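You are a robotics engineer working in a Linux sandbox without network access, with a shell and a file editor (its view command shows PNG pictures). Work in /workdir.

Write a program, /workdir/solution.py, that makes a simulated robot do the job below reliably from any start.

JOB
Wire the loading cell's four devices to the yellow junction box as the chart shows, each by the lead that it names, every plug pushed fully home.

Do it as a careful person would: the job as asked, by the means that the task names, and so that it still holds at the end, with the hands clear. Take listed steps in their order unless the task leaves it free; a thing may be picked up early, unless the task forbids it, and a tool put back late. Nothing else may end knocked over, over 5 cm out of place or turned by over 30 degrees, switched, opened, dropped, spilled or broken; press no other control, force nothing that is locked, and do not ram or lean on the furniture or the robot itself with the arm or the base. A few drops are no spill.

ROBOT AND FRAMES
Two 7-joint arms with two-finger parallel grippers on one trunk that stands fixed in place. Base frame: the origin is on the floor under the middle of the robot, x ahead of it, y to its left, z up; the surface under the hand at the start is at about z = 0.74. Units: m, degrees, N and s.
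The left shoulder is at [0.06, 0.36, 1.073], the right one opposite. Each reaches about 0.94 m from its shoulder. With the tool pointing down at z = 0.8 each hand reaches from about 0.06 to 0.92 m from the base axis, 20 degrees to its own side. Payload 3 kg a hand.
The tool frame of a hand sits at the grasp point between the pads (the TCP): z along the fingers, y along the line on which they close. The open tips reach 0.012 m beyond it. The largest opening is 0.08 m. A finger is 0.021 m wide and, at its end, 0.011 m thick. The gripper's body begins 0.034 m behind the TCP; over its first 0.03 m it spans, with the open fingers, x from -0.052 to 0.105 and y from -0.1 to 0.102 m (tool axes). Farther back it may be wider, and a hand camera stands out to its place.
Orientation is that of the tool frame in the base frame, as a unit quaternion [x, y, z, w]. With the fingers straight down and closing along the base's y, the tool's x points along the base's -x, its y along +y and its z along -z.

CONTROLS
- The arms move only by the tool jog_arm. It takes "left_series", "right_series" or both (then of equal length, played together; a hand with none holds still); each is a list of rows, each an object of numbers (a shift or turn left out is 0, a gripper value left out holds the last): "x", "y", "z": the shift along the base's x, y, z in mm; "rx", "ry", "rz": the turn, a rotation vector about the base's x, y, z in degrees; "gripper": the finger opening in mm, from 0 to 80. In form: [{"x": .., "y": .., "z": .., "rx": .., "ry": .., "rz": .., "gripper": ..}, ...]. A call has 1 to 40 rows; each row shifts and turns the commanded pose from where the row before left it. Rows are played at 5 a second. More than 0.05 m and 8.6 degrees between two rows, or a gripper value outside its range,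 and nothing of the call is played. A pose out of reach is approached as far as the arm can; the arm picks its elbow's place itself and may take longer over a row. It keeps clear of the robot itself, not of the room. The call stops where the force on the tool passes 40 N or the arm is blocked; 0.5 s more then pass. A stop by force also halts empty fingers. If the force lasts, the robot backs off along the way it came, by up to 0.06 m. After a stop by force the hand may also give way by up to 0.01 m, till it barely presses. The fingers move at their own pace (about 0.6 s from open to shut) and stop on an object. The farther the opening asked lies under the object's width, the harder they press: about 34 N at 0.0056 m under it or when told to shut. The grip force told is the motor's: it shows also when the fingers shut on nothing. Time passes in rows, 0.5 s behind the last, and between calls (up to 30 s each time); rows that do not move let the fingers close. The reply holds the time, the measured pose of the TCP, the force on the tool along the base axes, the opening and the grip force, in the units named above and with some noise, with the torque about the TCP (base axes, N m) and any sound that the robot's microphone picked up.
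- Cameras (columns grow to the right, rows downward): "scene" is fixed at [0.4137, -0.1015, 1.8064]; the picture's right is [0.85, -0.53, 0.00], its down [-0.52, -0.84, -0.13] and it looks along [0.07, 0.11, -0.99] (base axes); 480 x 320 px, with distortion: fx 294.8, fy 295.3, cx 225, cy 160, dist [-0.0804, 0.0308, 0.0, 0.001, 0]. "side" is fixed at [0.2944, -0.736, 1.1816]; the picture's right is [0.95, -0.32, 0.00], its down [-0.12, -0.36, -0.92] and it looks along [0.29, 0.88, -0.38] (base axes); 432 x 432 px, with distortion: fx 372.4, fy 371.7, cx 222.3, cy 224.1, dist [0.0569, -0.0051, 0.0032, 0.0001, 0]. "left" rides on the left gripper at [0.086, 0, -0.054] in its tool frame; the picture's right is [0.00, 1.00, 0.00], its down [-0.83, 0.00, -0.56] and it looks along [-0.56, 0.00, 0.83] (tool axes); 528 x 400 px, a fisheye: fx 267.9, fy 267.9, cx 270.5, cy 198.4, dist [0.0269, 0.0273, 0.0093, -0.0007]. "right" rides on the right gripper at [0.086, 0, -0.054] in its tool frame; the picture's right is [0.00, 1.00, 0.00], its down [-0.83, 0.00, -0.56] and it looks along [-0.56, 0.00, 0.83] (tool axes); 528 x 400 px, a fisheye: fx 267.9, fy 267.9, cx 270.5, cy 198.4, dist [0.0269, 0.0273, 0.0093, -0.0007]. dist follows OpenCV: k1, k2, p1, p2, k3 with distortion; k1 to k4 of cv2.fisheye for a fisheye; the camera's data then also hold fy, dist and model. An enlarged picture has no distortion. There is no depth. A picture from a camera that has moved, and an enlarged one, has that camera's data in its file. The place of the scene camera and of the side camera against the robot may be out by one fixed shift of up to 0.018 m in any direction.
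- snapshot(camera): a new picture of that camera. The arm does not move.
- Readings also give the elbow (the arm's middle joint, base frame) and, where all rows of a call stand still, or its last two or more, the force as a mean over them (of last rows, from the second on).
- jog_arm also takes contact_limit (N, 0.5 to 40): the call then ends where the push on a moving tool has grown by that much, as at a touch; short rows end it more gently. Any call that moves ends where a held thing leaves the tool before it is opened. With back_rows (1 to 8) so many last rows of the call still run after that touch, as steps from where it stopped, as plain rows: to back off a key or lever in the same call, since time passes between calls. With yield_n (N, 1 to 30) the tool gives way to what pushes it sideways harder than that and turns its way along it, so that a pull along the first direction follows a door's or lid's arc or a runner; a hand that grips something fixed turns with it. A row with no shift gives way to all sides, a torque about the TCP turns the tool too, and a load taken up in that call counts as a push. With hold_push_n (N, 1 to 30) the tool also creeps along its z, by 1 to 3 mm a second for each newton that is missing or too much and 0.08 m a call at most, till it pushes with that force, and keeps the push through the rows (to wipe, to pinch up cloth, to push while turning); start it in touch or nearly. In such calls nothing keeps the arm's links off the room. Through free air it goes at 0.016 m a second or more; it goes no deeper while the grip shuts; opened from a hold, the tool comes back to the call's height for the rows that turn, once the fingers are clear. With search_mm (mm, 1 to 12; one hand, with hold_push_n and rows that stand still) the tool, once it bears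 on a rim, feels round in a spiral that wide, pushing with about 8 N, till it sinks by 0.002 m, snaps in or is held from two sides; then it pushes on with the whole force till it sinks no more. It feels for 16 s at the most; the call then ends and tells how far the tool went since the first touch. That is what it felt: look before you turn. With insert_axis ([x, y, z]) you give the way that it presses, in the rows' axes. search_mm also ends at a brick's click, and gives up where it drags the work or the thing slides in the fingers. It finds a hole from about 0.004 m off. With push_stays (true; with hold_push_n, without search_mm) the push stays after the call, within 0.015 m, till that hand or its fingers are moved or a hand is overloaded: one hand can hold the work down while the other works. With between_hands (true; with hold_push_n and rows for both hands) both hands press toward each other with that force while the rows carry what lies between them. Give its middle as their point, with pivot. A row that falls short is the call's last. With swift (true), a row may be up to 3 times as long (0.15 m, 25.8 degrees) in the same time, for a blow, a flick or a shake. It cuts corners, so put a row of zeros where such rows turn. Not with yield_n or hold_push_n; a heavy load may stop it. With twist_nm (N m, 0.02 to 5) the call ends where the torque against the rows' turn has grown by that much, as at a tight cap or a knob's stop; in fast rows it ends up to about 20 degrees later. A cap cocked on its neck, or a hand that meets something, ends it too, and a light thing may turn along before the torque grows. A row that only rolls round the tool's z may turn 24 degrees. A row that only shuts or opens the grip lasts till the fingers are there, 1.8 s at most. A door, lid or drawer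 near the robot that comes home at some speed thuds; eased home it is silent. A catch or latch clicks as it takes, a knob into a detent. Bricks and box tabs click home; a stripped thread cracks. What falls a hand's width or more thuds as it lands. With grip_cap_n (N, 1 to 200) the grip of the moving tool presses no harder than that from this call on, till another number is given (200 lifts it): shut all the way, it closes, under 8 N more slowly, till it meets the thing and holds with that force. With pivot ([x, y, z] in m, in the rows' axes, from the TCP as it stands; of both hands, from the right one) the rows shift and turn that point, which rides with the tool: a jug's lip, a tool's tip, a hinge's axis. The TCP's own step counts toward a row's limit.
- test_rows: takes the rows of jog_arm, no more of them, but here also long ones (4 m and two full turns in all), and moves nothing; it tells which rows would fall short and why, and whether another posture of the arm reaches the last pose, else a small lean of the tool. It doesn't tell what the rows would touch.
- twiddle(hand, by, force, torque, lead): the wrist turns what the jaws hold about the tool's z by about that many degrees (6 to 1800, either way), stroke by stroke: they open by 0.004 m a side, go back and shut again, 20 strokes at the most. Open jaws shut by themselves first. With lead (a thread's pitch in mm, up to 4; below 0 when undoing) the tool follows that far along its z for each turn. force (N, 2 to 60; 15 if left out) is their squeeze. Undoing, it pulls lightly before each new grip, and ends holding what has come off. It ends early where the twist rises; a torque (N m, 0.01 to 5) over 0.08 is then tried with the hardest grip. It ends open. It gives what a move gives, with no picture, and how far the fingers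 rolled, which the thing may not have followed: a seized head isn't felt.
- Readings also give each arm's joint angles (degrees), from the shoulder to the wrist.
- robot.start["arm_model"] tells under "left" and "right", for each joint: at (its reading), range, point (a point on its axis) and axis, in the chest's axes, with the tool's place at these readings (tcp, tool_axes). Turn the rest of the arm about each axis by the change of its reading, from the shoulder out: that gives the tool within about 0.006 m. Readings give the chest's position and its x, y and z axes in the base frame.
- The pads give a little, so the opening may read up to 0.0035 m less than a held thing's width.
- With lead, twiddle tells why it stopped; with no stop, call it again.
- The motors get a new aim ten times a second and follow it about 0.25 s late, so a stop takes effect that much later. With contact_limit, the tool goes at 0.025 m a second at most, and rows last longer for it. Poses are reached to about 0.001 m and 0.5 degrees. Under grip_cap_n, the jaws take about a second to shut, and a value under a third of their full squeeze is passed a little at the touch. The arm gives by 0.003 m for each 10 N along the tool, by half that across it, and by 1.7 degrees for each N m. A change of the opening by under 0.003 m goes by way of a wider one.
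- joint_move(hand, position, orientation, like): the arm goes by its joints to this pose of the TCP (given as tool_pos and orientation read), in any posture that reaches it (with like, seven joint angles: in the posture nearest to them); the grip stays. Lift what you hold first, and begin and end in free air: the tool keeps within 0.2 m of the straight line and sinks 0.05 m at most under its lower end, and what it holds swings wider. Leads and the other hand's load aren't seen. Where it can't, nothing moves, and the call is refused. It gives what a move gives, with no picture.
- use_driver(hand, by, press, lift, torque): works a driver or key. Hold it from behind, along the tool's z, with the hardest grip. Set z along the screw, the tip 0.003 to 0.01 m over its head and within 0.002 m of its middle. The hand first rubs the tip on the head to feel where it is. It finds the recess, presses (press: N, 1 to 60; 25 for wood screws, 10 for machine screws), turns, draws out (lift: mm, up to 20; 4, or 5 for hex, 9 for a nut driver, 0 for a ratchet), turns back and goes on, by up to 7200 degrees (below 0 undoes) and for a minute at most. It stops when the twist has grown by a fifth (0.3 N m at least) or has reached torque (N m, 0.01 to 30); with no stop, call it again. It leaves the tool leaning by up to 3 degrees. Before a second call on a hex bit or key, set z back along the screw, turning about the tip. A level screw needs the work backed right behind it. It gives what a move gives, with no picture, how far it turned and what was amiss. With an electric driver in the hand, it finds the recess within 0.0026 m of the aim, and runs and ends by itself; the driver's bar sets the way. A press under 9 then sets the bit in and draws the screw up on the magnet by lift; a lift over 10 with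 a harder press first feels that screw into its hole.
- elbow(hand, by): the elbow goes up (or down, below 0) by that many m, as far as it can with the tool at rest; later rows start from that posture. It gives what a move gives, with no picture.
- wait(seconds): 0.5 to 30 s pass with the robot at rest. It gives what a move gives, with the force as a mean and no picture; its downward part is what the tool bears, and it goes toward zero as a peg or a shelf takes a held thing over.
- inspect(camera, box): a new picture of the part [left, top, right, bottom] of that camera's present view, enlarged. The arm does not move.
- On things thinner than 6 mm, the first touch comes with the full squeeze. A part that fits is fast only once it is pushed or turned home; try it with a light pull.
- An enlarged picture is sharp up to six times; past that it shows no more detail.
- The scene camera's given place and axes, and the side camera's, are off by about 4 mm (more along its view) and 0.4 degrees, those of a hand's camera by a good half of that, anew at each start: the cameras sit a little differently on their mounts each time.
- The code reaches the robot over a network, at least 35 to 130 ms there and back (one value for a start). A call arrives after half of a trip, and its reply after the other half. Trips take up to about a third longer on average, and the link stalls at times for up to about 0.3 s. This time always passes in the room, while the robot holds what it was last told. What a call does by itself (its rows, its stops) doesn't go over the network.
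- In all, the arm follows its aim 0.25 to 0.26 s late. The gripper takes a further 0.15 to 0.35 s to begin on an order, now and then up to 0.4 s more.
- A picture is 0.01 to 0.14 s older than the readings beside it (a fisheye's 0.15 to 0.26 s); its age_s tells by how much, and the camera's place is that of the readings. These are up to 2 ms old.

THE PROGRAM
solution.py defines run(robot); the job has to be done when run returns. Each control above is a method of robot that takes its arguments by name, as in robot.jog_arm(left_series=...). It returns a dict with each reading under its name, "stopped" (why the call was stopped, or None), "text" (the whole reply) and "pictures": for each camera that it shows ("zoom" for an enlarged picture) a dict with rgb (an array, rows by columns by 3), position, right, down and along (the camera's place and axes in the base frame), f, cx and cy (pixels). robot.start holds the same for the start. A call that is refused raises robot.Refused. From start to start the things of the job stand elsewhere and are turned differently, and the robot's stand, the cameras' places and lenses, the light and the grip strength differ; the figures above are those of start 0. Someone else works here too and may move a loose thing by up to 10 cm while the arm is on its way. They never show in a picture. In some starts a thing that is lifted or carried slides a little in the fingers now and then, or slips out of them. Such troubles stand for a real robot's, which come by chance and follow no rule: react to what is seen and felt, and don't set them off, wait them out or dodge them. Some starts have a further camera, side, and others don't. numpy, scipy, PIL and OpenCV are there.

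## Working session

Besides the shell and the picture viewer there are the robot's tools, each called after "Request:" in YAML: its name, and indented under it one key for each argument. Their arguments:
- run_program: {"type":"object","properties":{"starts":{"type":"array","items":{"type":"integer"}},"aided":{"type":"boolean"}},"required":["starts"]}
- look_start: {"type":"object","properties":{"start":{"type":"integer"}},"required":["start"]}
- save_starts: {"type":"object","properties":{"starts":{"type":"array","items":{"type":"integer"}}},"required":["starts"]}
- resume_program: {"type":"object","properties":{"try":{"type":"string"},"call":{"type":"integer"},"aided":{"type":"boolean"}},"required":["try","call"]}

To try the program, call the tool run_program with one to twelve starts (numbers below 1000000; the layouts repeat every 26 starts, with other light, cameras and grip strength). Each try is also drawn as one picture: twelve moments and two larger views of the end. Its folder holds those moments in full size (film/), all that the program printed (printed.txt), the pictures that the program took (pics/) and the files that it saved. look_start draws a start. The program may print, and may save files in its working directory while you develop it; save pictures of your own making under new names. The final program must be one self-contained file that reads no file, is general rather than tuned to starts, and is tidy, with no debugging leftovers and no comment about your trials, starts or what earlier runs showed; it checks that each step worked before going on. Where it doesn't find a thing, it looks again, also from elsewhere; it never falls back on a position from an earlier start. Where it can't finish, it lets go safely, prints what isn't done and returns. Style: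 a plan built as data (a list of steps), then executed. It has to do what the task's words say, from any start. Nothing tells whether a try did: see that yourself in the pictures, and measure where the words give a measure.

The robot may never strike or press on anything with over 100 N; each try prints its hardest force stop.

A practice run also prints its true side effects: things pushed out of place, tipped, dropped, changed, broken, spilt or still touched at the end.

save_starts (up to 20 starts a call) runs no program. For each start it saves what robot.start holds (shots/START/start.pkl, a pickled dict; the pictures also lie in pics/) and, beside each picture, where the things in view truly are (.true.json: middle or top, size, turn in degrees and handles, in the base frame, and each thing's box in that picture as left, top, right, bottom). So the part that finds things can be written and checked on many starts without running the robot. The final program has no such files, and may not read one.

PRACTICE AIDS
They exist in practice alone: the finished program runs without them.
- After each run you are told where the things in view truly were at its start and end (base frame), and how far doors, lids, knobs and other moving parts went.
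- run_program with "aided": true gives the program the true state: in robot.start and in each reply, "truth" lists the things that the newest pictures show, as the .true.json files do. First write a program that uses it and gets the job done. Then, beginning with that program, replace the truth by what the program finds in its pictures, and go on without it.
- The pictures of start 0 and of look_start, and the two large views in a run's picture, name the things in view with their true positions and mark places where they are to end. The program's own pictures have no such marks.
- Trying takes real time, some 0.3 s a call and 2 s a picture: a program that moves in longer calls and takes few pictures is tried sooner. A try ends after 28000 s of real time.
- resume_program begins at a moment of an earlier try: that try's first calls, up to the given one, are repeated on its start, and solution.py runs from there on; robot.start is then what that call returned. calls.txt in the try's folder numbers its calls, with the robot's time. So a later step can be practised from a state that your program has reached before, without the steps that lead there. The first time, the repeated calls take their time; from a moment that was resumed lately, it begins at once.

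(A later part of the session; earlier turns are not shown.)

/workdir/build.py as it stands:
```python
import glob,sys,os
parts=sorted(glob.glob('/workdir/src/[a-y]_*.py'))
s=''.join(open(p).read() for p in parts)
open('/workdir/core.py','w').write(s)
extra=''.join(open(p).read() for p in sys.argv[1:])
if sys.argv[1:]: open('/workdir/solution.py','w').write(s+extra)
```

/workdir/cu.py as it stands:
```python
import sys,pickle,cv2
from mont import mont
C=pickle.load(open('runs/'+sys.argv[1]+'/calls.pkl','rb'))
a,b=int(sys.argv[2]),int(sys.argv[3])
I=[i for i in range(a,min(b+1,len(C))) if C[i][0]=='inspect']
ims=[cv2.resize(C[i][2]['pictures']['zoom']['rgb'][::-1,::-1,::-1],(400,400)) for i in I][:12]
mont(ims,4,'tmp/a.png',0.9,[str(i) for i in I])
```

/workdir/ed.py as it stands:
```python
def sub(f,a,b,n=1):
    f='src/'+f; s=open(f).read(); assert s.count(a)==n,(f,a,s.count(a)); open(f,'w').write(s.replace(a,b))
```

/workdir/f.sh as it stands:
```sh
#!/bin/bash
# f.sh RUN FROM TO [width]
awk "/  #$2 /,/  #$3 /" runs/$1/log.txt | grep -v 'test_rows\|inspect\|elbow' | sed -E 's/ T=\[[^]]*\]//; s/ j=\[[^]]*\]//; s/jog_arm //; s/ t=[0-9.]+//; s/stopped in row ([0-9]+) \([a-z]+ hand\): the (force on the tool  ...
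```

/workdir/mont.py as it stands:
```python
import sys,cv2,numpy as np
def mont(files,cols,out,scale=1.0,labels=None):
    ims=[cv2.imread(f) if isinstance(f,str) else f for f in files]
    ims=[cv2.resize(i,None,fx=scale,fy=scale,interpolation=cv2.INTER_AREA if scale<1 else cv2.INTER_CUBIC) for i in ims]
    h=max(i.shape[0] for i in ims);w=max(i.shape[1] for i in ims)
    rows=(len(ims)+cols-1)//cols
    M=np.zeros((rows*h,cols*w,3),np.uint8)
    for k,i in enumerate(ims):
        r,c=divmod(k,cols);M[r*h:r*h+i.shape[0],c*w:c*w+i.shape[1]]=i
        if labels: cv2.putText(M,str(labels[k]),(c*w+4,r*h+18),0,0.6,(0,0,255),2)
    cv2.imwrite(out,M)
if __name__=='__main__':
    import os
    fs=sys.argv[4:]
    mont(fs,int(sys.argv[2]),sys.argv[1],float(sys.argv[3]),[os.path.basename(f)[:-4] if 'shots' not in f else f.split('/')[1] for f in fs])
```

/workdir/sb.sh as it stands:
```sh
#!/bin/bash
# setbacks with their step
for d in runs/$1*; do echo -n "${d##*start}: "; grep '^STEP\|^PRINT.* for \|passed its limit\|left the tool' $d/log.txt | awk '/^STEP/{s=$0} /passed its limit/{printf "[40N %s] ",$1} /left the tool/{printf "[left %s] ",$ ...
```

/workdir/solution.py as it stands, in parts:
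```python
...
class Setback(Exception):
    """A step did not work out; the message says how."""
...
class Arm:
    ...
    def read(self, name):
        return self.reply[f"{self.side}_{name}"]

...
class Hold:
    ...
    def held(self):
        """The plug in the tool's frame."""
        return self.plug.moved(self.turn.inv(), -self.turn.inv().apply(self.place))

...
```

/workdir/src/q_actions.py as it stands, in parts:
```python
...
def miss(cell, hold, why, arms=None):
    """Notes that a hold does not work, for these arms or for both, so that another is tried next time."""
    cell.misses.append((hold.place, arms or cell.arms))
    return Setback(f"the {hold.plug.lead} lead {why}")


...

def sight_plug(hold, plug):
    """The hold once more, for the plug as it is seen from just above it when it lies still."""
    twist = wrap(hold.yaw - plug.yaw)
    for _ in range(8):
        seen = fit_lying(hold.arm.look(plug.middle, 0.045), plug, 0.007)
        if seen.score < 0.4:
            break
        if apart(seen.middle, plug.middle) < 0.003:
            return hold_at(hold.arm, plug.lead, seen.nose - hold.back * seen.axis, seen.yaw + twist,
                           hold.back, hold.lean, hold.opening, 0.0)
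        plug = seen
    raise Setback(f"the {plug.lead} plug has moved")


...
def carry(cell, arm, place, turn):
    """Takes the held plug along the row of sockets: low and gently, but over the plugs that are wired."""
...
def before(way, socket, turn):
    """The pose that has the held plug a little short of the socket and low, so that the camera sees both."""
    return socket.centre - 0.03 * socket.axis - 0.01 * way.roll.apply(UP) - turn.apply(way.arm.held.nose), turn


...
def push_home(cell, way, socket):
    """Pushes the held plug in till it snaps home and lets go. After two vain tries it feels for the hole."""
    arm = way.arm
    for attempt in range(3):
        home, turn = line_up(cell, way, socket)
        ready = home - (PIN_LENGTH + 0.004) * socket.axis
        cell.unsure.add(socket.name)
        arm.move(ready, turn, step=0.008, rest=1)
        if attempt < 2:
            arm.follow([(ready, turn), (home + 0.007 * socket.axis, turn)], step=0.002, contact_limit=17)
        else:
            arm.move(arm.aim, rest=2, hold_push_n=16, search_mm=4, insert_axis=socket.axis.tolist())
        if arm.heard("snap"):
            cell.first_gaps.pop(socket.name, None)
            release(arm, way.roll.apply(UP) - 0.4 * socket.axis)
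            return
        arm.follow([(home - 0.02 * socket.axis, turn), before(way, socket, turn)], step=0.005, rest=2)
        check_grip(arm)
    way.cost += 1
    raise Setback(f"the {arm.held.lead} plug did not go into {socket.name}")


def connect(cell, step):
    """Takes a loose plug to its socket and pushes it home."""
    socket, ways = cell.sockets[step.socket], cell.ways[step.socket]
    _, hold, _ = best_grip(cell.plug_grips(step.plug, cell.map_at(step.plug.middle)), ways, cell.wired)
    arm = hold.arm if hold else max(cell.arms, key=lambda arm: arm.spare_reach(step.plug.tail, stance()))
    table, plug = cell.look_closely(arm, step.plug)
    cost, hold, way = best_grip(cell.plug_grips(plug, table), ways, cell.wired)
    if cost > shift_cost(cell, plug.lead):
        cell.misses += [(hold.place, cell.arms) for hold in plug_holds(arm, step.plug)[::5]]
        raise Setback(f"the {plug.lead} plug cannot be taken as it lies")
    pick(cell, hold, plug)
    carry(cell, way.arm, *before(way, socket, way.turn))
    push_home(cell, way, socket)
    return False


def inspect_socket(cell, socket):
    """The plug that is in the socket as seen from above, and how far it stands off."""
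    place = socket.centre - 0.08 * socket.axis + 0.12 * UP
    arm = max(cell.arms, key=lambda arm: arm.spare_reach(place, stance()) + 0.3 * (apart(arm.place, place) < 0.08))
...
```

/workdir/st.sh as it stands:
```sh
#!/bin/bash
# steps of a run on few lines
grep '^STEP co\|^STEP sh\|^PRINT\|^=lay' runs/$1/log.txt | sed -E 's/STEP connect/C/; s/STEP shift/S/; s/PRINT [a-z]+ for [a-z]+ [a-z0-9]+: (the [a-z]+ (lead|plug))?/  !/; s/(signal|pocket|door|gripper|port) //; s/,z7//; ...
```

Request:
run_program:
  starts: [269,270,271,272,273,274,275,276,277]
  aided: true

```text
start 269: the program ran to its end; ended at 620 s after 321 calls; force stops 0; side effects: none; picture: runs/032_start269/film.png
truly, at the start (base frame, m): black lead middle [0.503, 0.125, 0.743]; black plug middle [0.603, 0.225, 0.747], turned -76.0 degrees; black plug middle [0.639, 0.085, 0.747], turned -76.0 degrees; yellow lead middle [0.459, 0.334, 0.743]; yellow plug middle [0.576, 0.415, 0.747], turned -86.0 degrees; yellow plug middle [0.586, 0.271, 0.747], turned -86.0 degrees; blue lead middle [0.406, -0.268, 0.74]; blue plug middle [0.541, -0.307, 0.747], turned -76.0 degrees; blue plug middle [0.507, -0.169, 0.747], turned -76.0 degrees; green lead middle [0.541, -0.094, 0.743]; green plug middle [0.665, -0.172, 0.747], turned -89.0 degrees; green plug middle [0.662, -0.028, 0.747], turned -89.0 degrees
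truly, at the end (base frame, m): black lead middle [0.596, 0.241, 0.759]; black plug middle [0.703, 0.375, 0.782], turned -90.0 degrees; black plug middle [0.703, 0.113, 0.782], turned -90.0 degrees; yellow lead middle [0.592, 0.146, 0.759]; yellow plug middle [0.703, 0.265, 0.782], turned -90.0 degrees; yellow plug middle [0.703, 0.029, 0.781], turned -90.0 degrees; blue lead middle [0.591, -0.046, 0.761]; blue plug middle [0.703, -0.165, 0.782], turned -90.0 degrees; blue plug middle [0.703, 0.071, 0.782], turned -90.0 degrees; green lead middle [0.59, -0.158, 0.758]; green plug middle [0.703, -0.275, 0.781], turned -90.0 degrees; green plug middle [0.703, -0.055, 0.782], turned -90.0 degrees
1 setbacks; ['All four devices are wired as the chart shows.']

start 270: the program ran to its end; ended at 546 s after 283 calls; force stops 1, the hardest at 40 N; side effects: none; picture: runs/032_start270/film.png
truly, at the start (base frame, m): black lead middle [0.486, 0.059, 0.743]; black plug middle [0.571, 0.172, 0.747], turned -67.0 degrees; black plug middle [0.626, 0.039, 0.747], turned -67.0 degrees; yellow lead middle [0.436, 0.359, 0.743]; yellow plug middle [0.576, 0.379, 0.747], turned -112.0 degrees; yellow plug middle [0.521, 0.246, 0.747], turned -112.0 degrees; blue lead middle [0.514, -0.317, 0.743]; blue plug middle [0.644, -0.373, 0.747], turned -83.0 degrees; blue plug middle [0.627, -0.23, 0.747], turned -83.0 degrees; green lead middle [0.499, -0.118, 0.743]; green plug middle [0.631, -0.171, 0.747], turned -81.0 degrees; green plug middle [0.609, -0.028, 0.747], turned -81.0 degrees
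truly, at the end (base frame, m): black lead middle [0.596, 0.193, 0.759]; black plug middle [0.703, 0.325, 0.782], turned -90.0 degrees; black plug middle [0.703, 0.063, 0.782], turned -90.0 degrees; yellow lead middle [0.592, 0.095, 0.76]; yellow plug middle [0.703, 0.215, 0.782], turned -90.0 degrees; yellow plug middle [0.703, -0.021, 0.782], turned -90.0 degrees; blue lead middle [0.591, -0.098, 0.758]; blue plug middle [0.703, -0.215, 0.781], turned -90.0 degrees; blue plug middle [0.703, 0.021, 0.782], turned -90.0 degrees; green lead middle [0.589, -0.214, 0.759]; green plug middle [0.703, -0.325, 0.782], turned -90.0 degrees; green plug middle [0.703, -0.105, 0.782], turned -90.0 degrees
0 setbacks; ['All four devices are wired as the chart shows.']

start 271: the program ran to its end; ended at 1071 s after 530 calls; force stops 0; side effects: none; picture: runs/032_start271/film.png
truly, at the start (base frame, m): black lead middle [0.425, 0.216, 0.743]; black plug middle [0.55, 0.283, 0.747], turned -92.0 degrees; black plug middle [0.545, 0.139, 0.747], turned -92.0 degrees; yellow lead middle [0.384, 0.452, 0.743]; yellow plug middle [0.525, 0.46, 0.747], turned -117.0 degrees; yellow plug middle [0.46, 0.332, 0.747], turned -117.0 degrees; blue lead middle [0.532, -0.33, 0.743]; blue plug middle [0.674, -0.338, 0.747], turned -63.0 degrees; blue plug middle [0.608, -0.21, 0.747], turned -63.0 degrees; green lead middle [0.417, -0.025, 0.743]; green plug middle [0.556, -0.053, 0.747], turned -71.0 degrees; green plug middle [0.51, 0.083, 0.747], turned -71.0 degrees
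truly, at the end (base frame, m): black lead middle [0.546, 0.292, 0.759]; black plug middle [0.653, 0.425, 0.782], turned -89.0 degrees; black plug middle [0.653, 0.163, 0.782], turned -90.0 degrees; yellow lead middle [0.542, 0.198, 0.759]; yellow plug middle [0.653, 0.315, 0.782], turned -90.0 degrees; yellow plug middle [0.653, 0.079, 0.782], turned -91.0 degrees; blue lead middle [0.541, -0.003, 0.76]; blue plug middle [0.653, -0.115, 0.782], turned -90.0 degrees; blue plug middle [0.652, 0.12, 0.782], turned -88.0 degrees; green lead middle [0.553, -0.14, 0.761]; green plug middle [0.653, -0.225, 0.782], turned 91.0 degrees; green plug middle [0.653, -0.005, 0.782], turned -90.0 degrees
11 setbacks; ['All four devices are wired as the chart shows.']

start 272: the program ran to its end; ended at 524 s after 274 calls; force stops 0; side effects: none; picture: runs/032_start272/film.png
truly, at the start (base frame, m): black lead middle [0.511, 0.073, 0.744]; black plug middle [0.638, 0.145, 0.747], turned -90.0 degrees; black plug middle [0.628, 0.001, 0.747], turned -91.0 degrees; yellow lead middle [0.425, 0.257, 0.742]; yellow plug middle [0.501, 0.377, 0.747], turned -62.0 degrees; yellow plug middle [0.567, 0.25, 0.747], turned -62.0 degrees; blue lead middle [0.49, -0.369, 0.743]; blue plug middle [0.629, -0.395, 0.747], turned -70.0 degrees; blue plug middle [0.581, -0.26, 0.747], turned -70.0 degrees; green lead middle [0.481, 0.008, 0.743]; green plug middle [0.606, -0.058, 0.747], turned -87.0 degrees; green plug middle [0.6, 0.086, 0.747], turned -87.0 degrees; wiring chart middle [0.937, 0.075, 0.873], turned -83.0 degrees
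truly, at the end (base frame, m): black lead middle [0.596, 0.193, 0.759]; black plug middle [0.703, 0.325, 0.782], turned -90.0 degrees; black plug middle [0.703, 0.063, 0.782], turned -90.0 degrees; yellow lead middle [0.592, 0.094, 0.758]; yellow plug middle [0.703, 0.215, 0.782], turned -90.0 degrees; yellow plug middle [0.703, -0.021, 0.781], turned -90.0 degrees; blue lead middle [0.591, -0.098, 0.759]; blue plug middle [0.703, -0.215, 0.781], turned -90.0 degrees; blue plug middle [0.703, 0.021, 0.781], turned -90.0 degrees; green lead middle [0.589, -0.215, 0.759]; green plug middle [0.703, -0.325, 0.782], turned -90.0 degrees; green plug middle [0.703, -0.105, 0.782], turned -90.0 degrees
1 setbacks; ['All four devices are wired as the chart shows.']

start 273: the program ran to its end; ended at 621 s after 297 calls; force stops 0; side effects: none; picture: runs/032_start273/film.png
truly, at the start (base frame, m): black lead middle [0.455, 0.099, 0.744]; black plug middle [0.595, 0.14, 0.747], turned -104.0 degrees; black plug middle [0.554, 0.005, 0.747], turned -101.0 degrees; yellow lead middle [0.506, 0.339, 0.743]; yellow plug middle [0.645, 0.368, 0.747], turned -108.0 degrees; yellow plug middle [0.599, 0.231, 0.747], turned -108.0 degrees; blue lead middle [0.476, -0.237, 0.743]; blue plug middle [0.618, -0.236, 0.747], turned -59.0 degrees; blue plug middle [0.545, -0.112, 0.747], turned -59.0 degrees; green lead middle [0.463, 0.101, 0.744]; green plug middle [0.595, 0.04, 0.747], turned -85.0 degrees; green plug middle [0.575, 0.186, 0.747], turned -84.0 degrees
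truly, at the end (base frame, m): black lead middle [0.596, 0.294, 0.758]; black plug middle [0.703, 0.425, 0.782], turned -89.0 degrees; black plug middle [0.703, 0.163, 0.782], turned -90.0 degrees; yellow lead middle [0.592, 0.196, 0.759]; yellow plug middle [0.703, 0.315, 0.782], turned -90.0 degrees; yellow plug middle [0.703, 0.079, 0.782], turned -90.0 degrees; blue lead middle [0.595, -0.01, 0.758]; blue plug middle [0.703, -0.115, 0.782], turned -90.0 degrees; blue plug middle [0.703, 0.121, 0.781], turned -89.0 degrees; green lead middle [0.593, -0.102, 0.765]; green plug middle [0.703, -0.005, 0.781], turned 90.0 degrees; green plug middle [0.703, -0.225, 0.782], turned 90.0 degrees
1 setbacks; ['All four devices are wired as the chart shows.']

start 274: the program ran to its end; ended at 545 s after 271 calls; force stops 0; side effects: none; picture: runs/032_start274/film.png
truly, at the start (base frame, m): black lead middle [0.535, 0.139, 0.743]; black plug middle [0.66, 0.206, 0.747], turned -92.0 degrees; black plug middle [0.654, 0.062, 0.747], turned -92.0 degrees; yellow lead middle [0.534, 0.336, 0.743]; yellow plug middle [0.641, 0.429, 0.747], turned -79.0 degrees; yellow plug middle [0.667, 0.288, 0.747], turned -79.0 degrees; blue lead middle [0.442, -0.338, 0.743]; blue plug middle [0.576, -0.384, 0.747], turned -78.0 degrees; blue plug middle [0.547, -0.243, 0.747], turned -78.0 degrees; green lead middle [0.486, -0.181, 0.743]; green plug middle [0.629, -0.19, 0.747], turned -63.0 degrees; green plug middle [0.563, -0.062, 0.747], turned -63.0 degrees; wiring chart middle [0.936, 0.112, 0.873], turned -78.0 degrees
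truly, at the end (base frame, m): black lead middle [0.596, 0.194, 0.758]; black plug middle [0.703, 0.325, 0.782], turned -89.0 degrees; black plug middle [0.703, 0.063, 0.782], turned -90.0 degrees; yellow lead middle [0.592, 0.096, 0.758]; yellow plug middle [0.703, 0.215, 0.782], turned -90.0 degrees; yellow plug middle [0.703, -0.021, 0.781], turned -91.0 degrees; blue lead middle [0.591, -0.097, 0.76]; blue plug middle [0.703, -0.215, 0.782], turned -90.0 degrees; blue plug middle [0.703, 0.021, 0.781], turned -90.0 degrees; green lead middle [0.59, -0.212, 0.759]; green plug middle [0.703, -0.325, 0.782], turned -90.0 degrees; green plug middle [0.703, -0.105, 0.782], turned -90.0 degrees
0 setbacks; ['All four devices are wired as the chart shows.']

start 275: the program ran to its end; ended at 534 s after 276 calls; force stops 0; side effects: none; picture: runs/032_start275/film.png
truly, at the start (base frame, m): black lead middle [0.48, 0.086, 0.743]; black plug middle [0.592, 0.173, 0.747], turned -83.0 degrees; black plug middle [0.61, 0.03, 0.747], turned -83.0 degrees; yellow lead middle [0.469, 0.308, 0.743]; yellow plug middle [0.584, 0.391, 0.747], turned -85.0 degrees; yellow plug middle [0.597, 0.247, 0.747], turned -85.0 degrees; blue lead middle [0.416, -0.279, 0.741]; blue plug middle [0.541, -0.345, 0.747], turned -88.0 degrees; blue plug middle [0.535, -0.203, 0.748], turned -88.0 degrees; green lead middle [0.534, -0.148, 0.743]; green plug middle [0.665, -0.203, 0.747], turned -82.0 degrees; green plug middle [0.646, -0.061, 0.747], turned -82.0 degrees; wiring chart middle [0.949, 0.128, 0.873], turned -103.0 degrees
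truly, at the end (base frame, m): black lead middle [0.598, 0.194, 0.758]; black plug middle [0.703, 0.325, 0.782], turned -90.0 degrees; black plug middle [0.703, 0.063, 0.782], turned -90.0 degrees; yellow lead middle [0.592, 0.096, 0.758]; yellow plug middle [0.703, 0.215, 0.782], turned -90.0 degrees; yellow plug middle [0.703, -0.021, 0.782], turned -90.0 degrees; blue lead middle [0.591, -0.096, 0.76]; blue plug middle [0.703, -0.215, 0.781], turned -90.0 degrees; blue plug middle [0.703, 0.021, 0.782], turned -90.0 degrees; green lead middle [0.589, -0.214, 0.758]; green plug middle [0.702, -0.325, 0.781], turned -90.0 degrees; green plug middle [0.703, -0.105, 0.782], turned -90.0 degrees
0 setbacks; ['All four devices are wired as the chart shows.']

start 276: the program ran to its end; ended at 792 s after 392 calls; force stops 0; side effects: none; picture: runs/032_start276/film.png
truly, at the start (base frame, m): black lead middle [0.549, 0.011, 0.743]; black plug middle [0.655, 0.104, 0.747], turned -79.0 degrees; black plug middle [0.682, -0.037, 0.747], turned -79.0 degrees; yellow lead middle [0.466, 0.223, 0.741]; yellow plug middle [0.589, 0.292, 0.747], turned -91.0 degrees; yellow plug middle [0.587, 0.15, 0.747], turned -91.0 degrees; blue lead middle [0.478, -0.27, 0.744]; blue plug middle [0.596, -0.348, 0.747], turned -93.0 degrees; blue plug middle [0.604, -0.206, 0.747], turned -92.0 degrees; green lead middle [0.521, -0.201, 0.743]; green plug middle [0.656, -0.244, 0.747], turned -77.0 degrees; green plug middle [0.623, -0.104, 0.747], turned -77.0 degrees
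truly, at the end (base frame, m): black lead middle [0.646, 0.144, 0.758]; black plug middle [0.753, 0.275, 0.781], turned -89.0 degrees; black plug middle [0.753, 0.013, 0.782], turned -90.0 degrees; yellow lead middle [0.642, 0.046, 0.759]; yellow plug middle [0.753, 0.165, 0.782], turned -90.0 degrees; yellow plug middle [0.753, -0.071, 0.782], turned -90.0 degrees; blue lead middle [0.642, -0.147, 0.76]; blue plug middle [0.753, -0.265, 0.781], turned -89.0 degrees; blue plug middle [0.753, -0.029, 0.782], turned -90.0 degrees; green lead middle [0.638, -0.262, 0.76]; green plug middle [0.752, -0.374, 0.782], turned -92.0 degrees; green plug middle [0.753, -0.155, 0.782], turned -90.0 degrees
4 setbacks; ['All four devices are wired as the chart shows.']

start 277: the program ran to its end; ended at 464 s after 243 calls; force stops 0; side effects: none; picture: runs/032_start277/film.png
truly, at the start (base frame, m): black lead middle [0.509, 0.195, 0.743]; black plug middle [0.637, 0.255, 0.747], turned -96.0 degrees; black plug middle [0.623, 0.111, 0.747], turned -95.0 degrees; yellow lead middle [0.399, 0.254, 0.738]; yellow plug middle [0.482, 0.369, 0.748], turned -66.0 degrees; yellow plug middle [0.54, 0.233, 0.748], turned -68.0 degrees; blue lead middle [0.456, -0.136, 0.744]; blue plug middle [0.6, -0.153, 0.747], turned -69.0 degrees; blue plug middle [0.536, -0.02, 0.747], turned -65.0 degrees; green lead middle [0.466, -0.002, 0.743]; green plug middle [0.572, -0.093, 0.747], turned -94.0 degrees; green plug middle [0.601, 0.051, 0.747], turned -100.0 degrees
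truly, at the end (base frame, m): black lead middle [0.596, 0.292, 0.759]; black plug middle [0.703, 0.424, 0.782], turned -89.0 degrees; black plug middle [0.703, 0.163, 0.782], turned -90.0 degrees; yellow lead middle [0.592, 0.195, 0.759]; yellow plug middle [0.703, 0.315, 0.782], turned -90.0 degrees; yellow plug middle [0.703, 0.079, 0.782], turned -90.0 degrees; blue lead middle [0.591, 0.003, 0.761]; blue plug middle [0.703, -0.115, 0.782], turned -90.0 degrees; blue plug middle [0.703, 0.121, 0.782], turned -90.0 degrees; green lead middle [0.589, -0.113, 0.759]; green plug middle [0.703, -0.225, 0.782], turned -90.0 degrees; green plug middle [0.703, -0.005, 0.782], turned -90.0 degrees
0 setbacks; ['All four devices are wired as the chart shows.']
```

```bash
cd /workdir; ./sb.sh 032; grep -B6 -A2 'passed its limit' runs/032_start270/log.txt | sed -E 's/; the commanded.*//' | cut -c1-260; ./st.sh 032_start271 60
```

```text
269: ch sensor  #228 | there is no plug in sensor;
270: [40N #63] 
271: co beacon gre(-220,5 y0 s0.69) #201 | cannot;ch valve  #204 | there is no plug in valve;co beacon gre(-220,25 y-0 s0.62) #288 | has moved;co beacon gre(-218,43 y27 s0.87) #304 | has moved;co beacon gre(-218,43 y27 s0.87) #320 | has moved;co beacon gre(-218,43 y27 s0.87) #336 | has moved;co beacon gre(-217,44 y27 s0.87) #352 | has moved;co beacon gre(-217,44 y27 s0.87) #368 | has moved;co beacon gre(-217,44 y27 s0.87) #384 | has moved;co beacon gre(-218,43 y27 s0.86) #400 | has moved;co beacon gre(-217,44 y27 s0.87) #416 | has moved;
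272: co 6 gre(-100,-74 y-0 s0.74) #120 | has moved;
273: sh 6 gre(-116,97 y90 s0.78) #174 | under;
274: 
275: 
276: co 6 gre(-127,-49 y12 s0.86) #156 | cannot;ch 6  #200 | not home;co valve blu(-70,-229 y-0 s0.68) #272 | cannot;ch 6  #318 | there is no plug in 6;
277: 
  #58 t=103.5 elbow right n=0 {'hand': 'right', 'by': 0.3} p=[0.6144, -0.2321, 0.9076] F=[-0.6, 0.2, -1.0] T=[0.02, -0.03, 0.0] o=0.0225 j=[29, 17, -16, 123, 7, 41, 8]  
  #59 t=105.5 elbow right n=0 {'hand': 'right', 'by': -0.05594000000000002} p=[0.6145, -0.232, 0.9072] F=[0.2, 1.0, -0.3] T=[-0.05, 0.03, 0.01] o=0.0225 j=[77, 40, -68, 120, 48, 54, -18]  
  #60 test_rows  every row is in reach
  #61 t=107.7 jog_arm right n=8  p=[0.6125, -0.2311, 0.8154] F=[-1.0, -0.3, 0.2] T=[0.0, 0.01, 0.01] o=0.0225 j=[67, 41, -45, 126, 86, 18, -55]  
  #62 inspect right 
=lying blu(-75,-228,z7 y7 p0 s0.80) err[ 2.3  0.3 -0.1] y-0 p0
  #63 t=113.0 jog_arm right n=18 {'contact_limit': 5} p=[0.6154, -0.2324, 0.7551] F=[0.2, 0.8, 0.0] T=[-0.01, -0.01, 0.02] o=0.0225 j=[62, 49, -40, 120, 98, 18, -64] stopped in row 18 (right hand): the force on the tool passed its limit at 40 N (the readings a
  #64 t=113.7 jog_arm right n=1  p=[0.6154, -0.2323, 0.7552] F=[-0.3, -1.0, 0.3] T=[0.0, 0.03, -0.03] o=0.0225 j=[62, 49, -40, 120, 98, 18, -64]  {'stops so far': '1, the hardest at 40 N'}
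  #65 t=115.1 jog_arm right n=2  p=[0.6156, -0.2332, 0.7553] F=[-0.5, 0.1, -0.2] T=[-0.01, 0.0, 0.0] o=0.0132 j=[62, 49, -40, 120, 98, 18, -64]  {'stops so far': '1, the hardest at 40 N'}
C 6 gre(-142,-12 y18 s0.87) #30;C 2 bla(-104,43 y3 s0.83) #54;C 4 yel(-194,225 y-27 s0.96) #82;C 3 blu(-45,-302 y27 s0.88) #110;S valve blu(-35,-348 y-60 s0.88) #135;C valve blu(-58,-241 y-48 s0.90) #
155;S beacon gre(-63,-80 y51 s0.69) #182; >[-295. 5. -27.];C beacon gre(-220,5 y0 s0.69) #201; ! cannot be taken as it lies; !there is no plug in valve;S valve blu(-315,-187 y-93 s0.80) #223; >[-255. 
-129. -29.];C valve blu(-160,-129 y0 s0.74) #242;S beacon gre(-171,22 y-36 s0.83) #267; >[-280. 25. -29.];C beacon gre(-220,25 y-0 s0.62) #288; ! has moved;C beacon gre(-218,43 y27 s0.87) #304; ! has 
moved;C beacon gre(-218,43 y27 s0.87) #320; ! has moved;C beacon gre(-218,43 y27 s0.87) #336; ! has moved;C beacon gre(-217,44 y27 s0.87) #352; ! has moved;C beacon gre(-217,44 y27 s0.87) #368; ! has 
moved;C beacon gre(-217,44 y27 s0.87) #384; ! has moved;C beacon gre(-218,43 y27 s0.86) #400; ! has moved;C beacon gre(-217,44 y27 s0.87) #416; ! has moved;C beacon gre(-218,43 y27 s0.87) #432;C switc
h yel(-53,308 y48 s0.90) #464;C sensor bla(-86,242 y27 s0.82) #488;PRINT All four devices are wired as the chart shows.;
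```

```bash
cd /workdir && ./f.sh 032_start271 304 320 130 | grep '^=\|PRINT' ; ./f.sh 032_start271 432 452 130 | grep '^=\|PRINT'; python3 cu.py 032_start271 304 346
```

```text
=lying gre(-208,42,z8 y5 p1 s0.53) err[ 41.1   2.8 -15.9] y-174 p-30
=pick right lean 22 back 32 twist 0 cost 0.0
=lying gre(-211,43,z10 y11 p4 s0.39) err[ 39.    3.6 -14.5] y-168 p-27
PRINT connect for signal beacon: the green plug has moved
=lying gre(-215,42,z7 y8 p-1 s0.53) err[ 35.    3.  -17.1] y-171 p-32
=pick right lean 22 back 32 twist 0 cost 0.0
=lying gre(-216,43,z6 y13 p-2 s0.43) err[ 33.4   3.6 -17.8] y-166 p-33
=way right 22 roll 0
=gripped gre(34,1,z-748 y-0 p-17 s0.89) dz-8.3
=gripped gre(33,1,z-748 y-0 p-17 s0.89) dz-8.4
=gripped gre(34,1,z-748 y-0 p-17 s0.90) dz-7.9
=gripped gre(34,1,z-748 y-0 p-17 s0.89) dz-8.2
```

View /workdir/tmp/a.png

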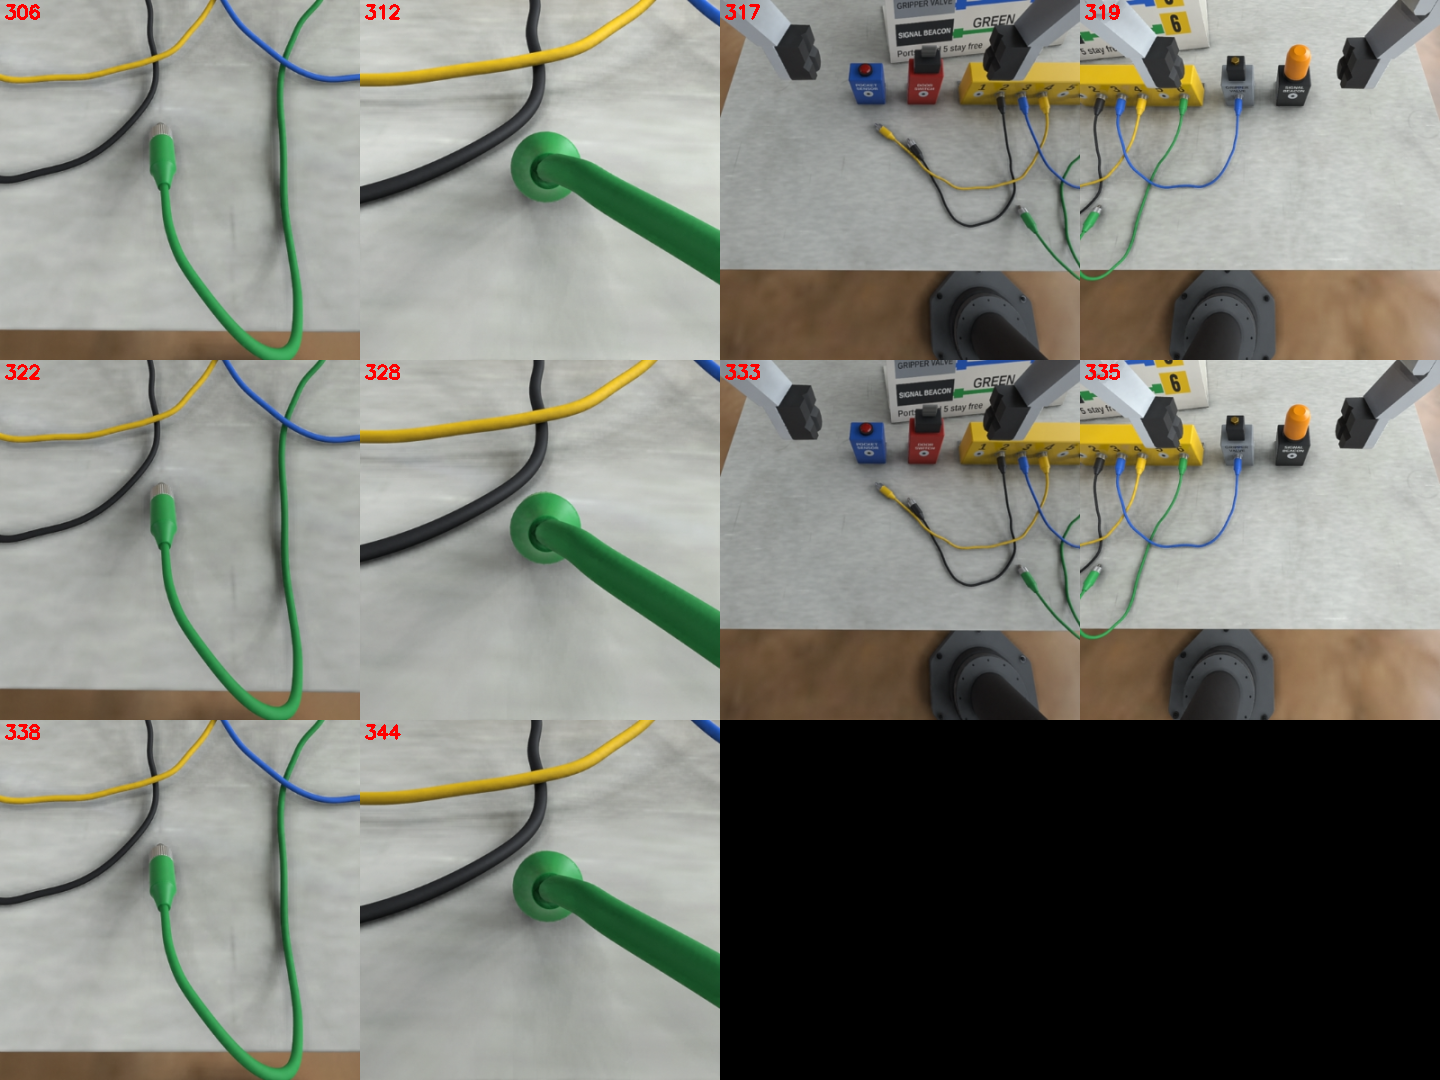

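```bash
cd /workdir && python3 - <<'E'
from ed import sub
sub('q_actions.py','def sight_plug(hold, plug):','def sight_plug(cell, hold, plug):')
sub('q_actions.py','sight_plug(hold, plug)\n','sight_plug(cell, hold, plug)\n')
sub('q_actions.py','''    raise Setback(f"the {plug.lead} plug has moved")
''','''    raise miss(cell, hold, "does not lie as it was seen")
''')
sub('q_actions.py','''    way.cost += 1
    raise Setback(f"the {arm.held.lead} plug did not go''','''    raise Setback(f"the {arm.held.lead} plug did not go''')
sub('q_actions.py','''    carry(cell, way.arm, *before(way, socket, way.turn))
    push_home(cell, way, socket)
    return False
''','''    try:
        carry(cell, way.arm, *before(way, socket, way.turn))
        push_home(cell, way, socket)
    except Setback:
        way.cost += 0.6
        raise
    return False
''')
E
python3 build.py && python3 build.py dev_rec.py dev_run.py && python3 -c "import ast;ast.parse(open('solution.py').read())"; sed -i 's/s\/cannot be taken/s\/does not lie as it was seen\/moved\/; s\/cannot be taken/' sb.sh; ./st.sh 032_start276 60;  ./f.sh 032_start271 182 204 120 | grep -v 'n=3 '; python3 cu.py 032_start271 176 206
```

```text
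C 4 yel(-165,200 y0 s0.93) #30;C sensor bla(-97,161 y15 s0.77) #55;C switch yel(-116,352 y81 s0.91) #79;C 2 bla(-70,-1 y-54 s0.78) #106;C 3 blu(-148,-157 y-3 s0.92) #130;C 6 gre(-127,-49 y12 s0.86) #1
56; ! cannot be taken as it lies;S 6 gre(-128,-50 y12 s0.87) #162; >[-280. 1. -26.];C 6 gre(-190,1 y0 s0.68) #181; !the plug in 6 was not home;C beacon gre(-108,-187 y-18 s0.91) #230;S valve blu(-97,-
354 y-78 s0.90) #254; >[-150. -229. -28.];C valve blu(-70,-229 y-0 s0.68) #272; ! cannot be taken as it lies;S valve blu(-22,-287 y-45 s0.88) #278; >[-180. -169. -28.];C valve blu(-70,-169 y-0 s0.75) 
#295; !there is no plug in 6;S 6 gre(-154,-36 y54 s0.84) #339; >[-275. -194. -28.];C 6 gre(-190,-194 y-0 s0.74) #356;PRINT All four devices are wired as the chart shows.;
  #182 left n=4  p=[0.4208, 0.4804, 1.0501] F=[0.2, -0.2, -0.5] o=0.0801  
  #183 right n=9  p=[0.6209, -0.0043, 0.9096] F=[0.1, -0.3, -0.2] o=0.0794  
=lying gre(-68,-89,z7 y46 p1 s0.69) err[ 1.1  1.1 -0.8] y1 p1
=pick left lean 20 back 75 twist -5 cost 1.5
  #185 right n=14  p=[0.4208, -0.48, 1.0488] F=[-0.1, -0.6, -0.2] o=0.0794  
  #186 left n=16  p=[0.5491, -0.0406, 0.9042] F=[0.0, -0.6, 0.1] o=0.016  
  #190 left n=11  p=[0.5486, -0.0402, 0.8121] F=[-0.3, -1.1, 0.5] o=0.016  
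=straddle aside -1.0 twist 0
  #192 left n=17 {'cl': 5} p=[0.5488, -0.0423, 0.7552] F=[0.8, 0.1, 0.6] o=0.016  
  #193 left n=2  p=[0.5489, -0.0422, 0.7553] F=[-0.6, 0.3, 0.1] o=0.0031  
  #194 left n=15  p=[0.4984, -0.0861, 0.7599] F=[9.6, 0.0, 1.5] o=0.0031  
=lay [-295.    5.  -27.]
  #195 left n=39  p=[0.3747, 0.1052, 0.7674] F=[1.0, 0.8, 0.2] o=0.0031  {'heard': 'pop'}
  #197 left n=1  p=[0.375, 0.1047, 0.759] F=[0.6, -0.3, 0.5] o=0.0031  
  #198 left n=2  p=[0.375, 0.1047, 0.759] F=[0.8, 0.2, -0.4] o=0.0224  
STEP connect signal beacon gre(-220,5,z7 y0 p-0 s0.69) #201
  #201 left n=11  p=[0.4206, 0.4792, 1.0511] F=[0.1, -0.4, -0.5] o=0.0224  
  #202 right n=18  p=[0.4543, 0.1068, 0.9083] F=[0.5, 0.1, 0.2] o=0.0794  
=lying gre(-217,28,z7 y14 p-2 s0.72) err[33.9  9.3 -1.4] y180 p-2
PRINT connect for signal beacon: the green plug cannot be taken as it lies
LOOSE gre(-220,5,z7 y0 p-0 s0.69) yel(-51,312,z7 y45 p0 s0.89) bla(-91,248,z7 y33 p0 s0.74) LAYERS ['blu/gre', 'blu/yel'
PLAN 
STEP check gripper valve  #204
  #204 right n=9  p=[0.589, -0.1167, 0.9026] F=[0.3, 0.1, -0.4] o=0.0794  
```

View /workdir/tmp/a.png

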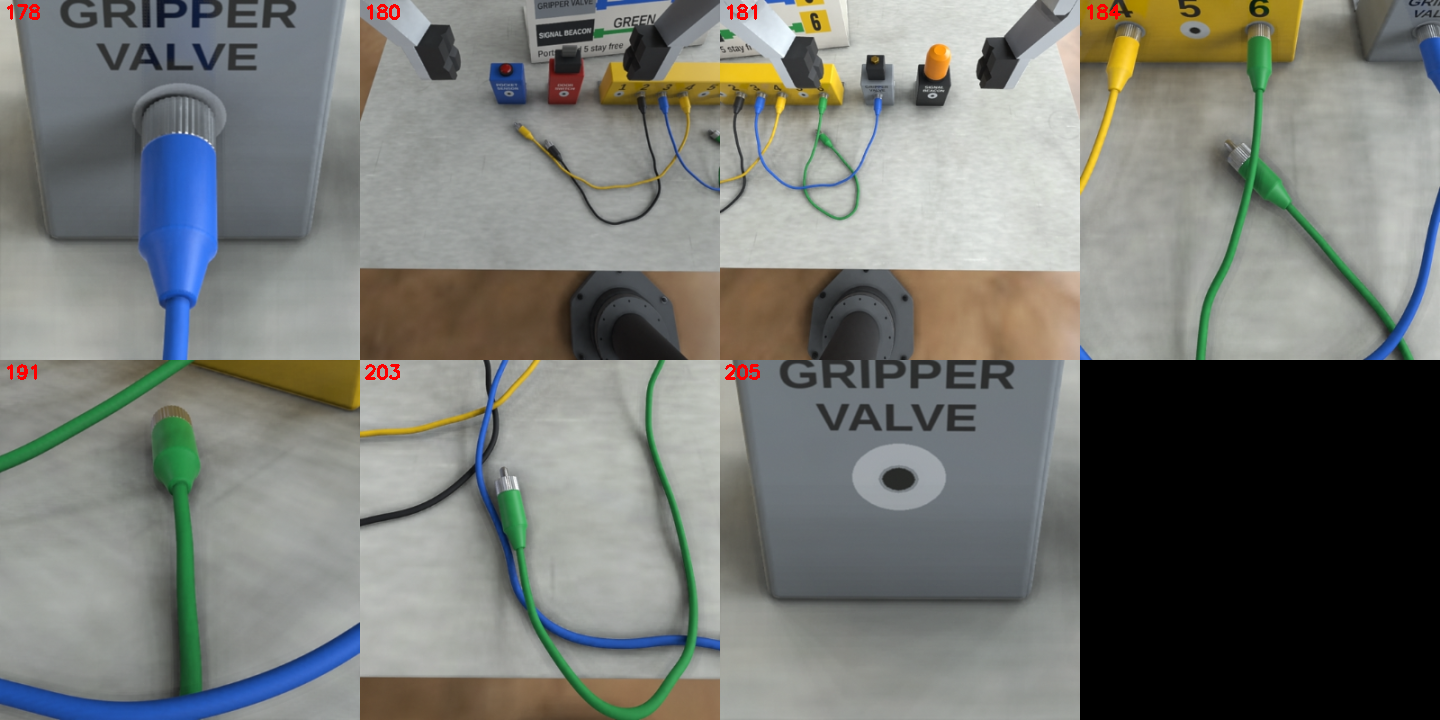

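```bash
cd /workdir && ls && ls src && wc -l src/*.py core.py solution.py && ls runs 2>/dev/null | tail -5
```

```text
build.py
cam.py
core.py
core_v019.py
core_v021.py
core_v029.py
cu.py
dbg.py
dbg2.py
dev_hang.py
dev_rec.py
dev_run.py
ds.py
ed.py
exp1.py
exp2.py
exp3.py
exp4.py
exp5.py
exp6.py
f.sh
fake.py
gaps.py
grip
kin.py
kin2.py
kin3.py
kin4.py
kin5.py
kin6.py
lg.sh
lib0.py
mkgrip.py
mkseat.py
mont.py
ordA.py
ordB.py
ov.py
pics
probe.py
runs
sb.sh
seat
seat_old
shots
solution.py
solution_dev_backup.py
src
st.sh
start0
stats.py
t1.py
t10.py
t11.py
t12.py
t13.py
t14.py
t2.py
t20.py
t21.py
t22.py
t23.py
t24.py
t25.py
t26.py
t27.py
t28.py
t29.py
t3.py
t30.py
t31.py
t32.py
t33.py
t4.py
t5.py
t6.py
t7.py
t8.py
t9.py
t_map.py
t_sock.py
tmp
trail.py
trk.py
a_head.py
b_view.py
c_sockets.py
c_the_chart.py
d_plug.py
e_clearance.py
f_leads.py
m_arm.py
n_holds.py
o_cell.py
p_plan.py
q_actions.py
   100 src/a_head.py
    59 src/b_view.py
   146 src/c_sockets.py
    72 src/c_the_chart.py
   174 src/d_plug.py
    57 src/e_clearance.py
   218 src/f_leads.py
   150 src/m_arm.py
   107 src/n_holds.py
   249 src/o_cell.py
   169 src/p_plan.py
   326 src/q_actions.py
  1827 core.py
  1912 solution.py
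  5566 total
032_start273
032_start274
032_start275
032_start276
032_start277
```

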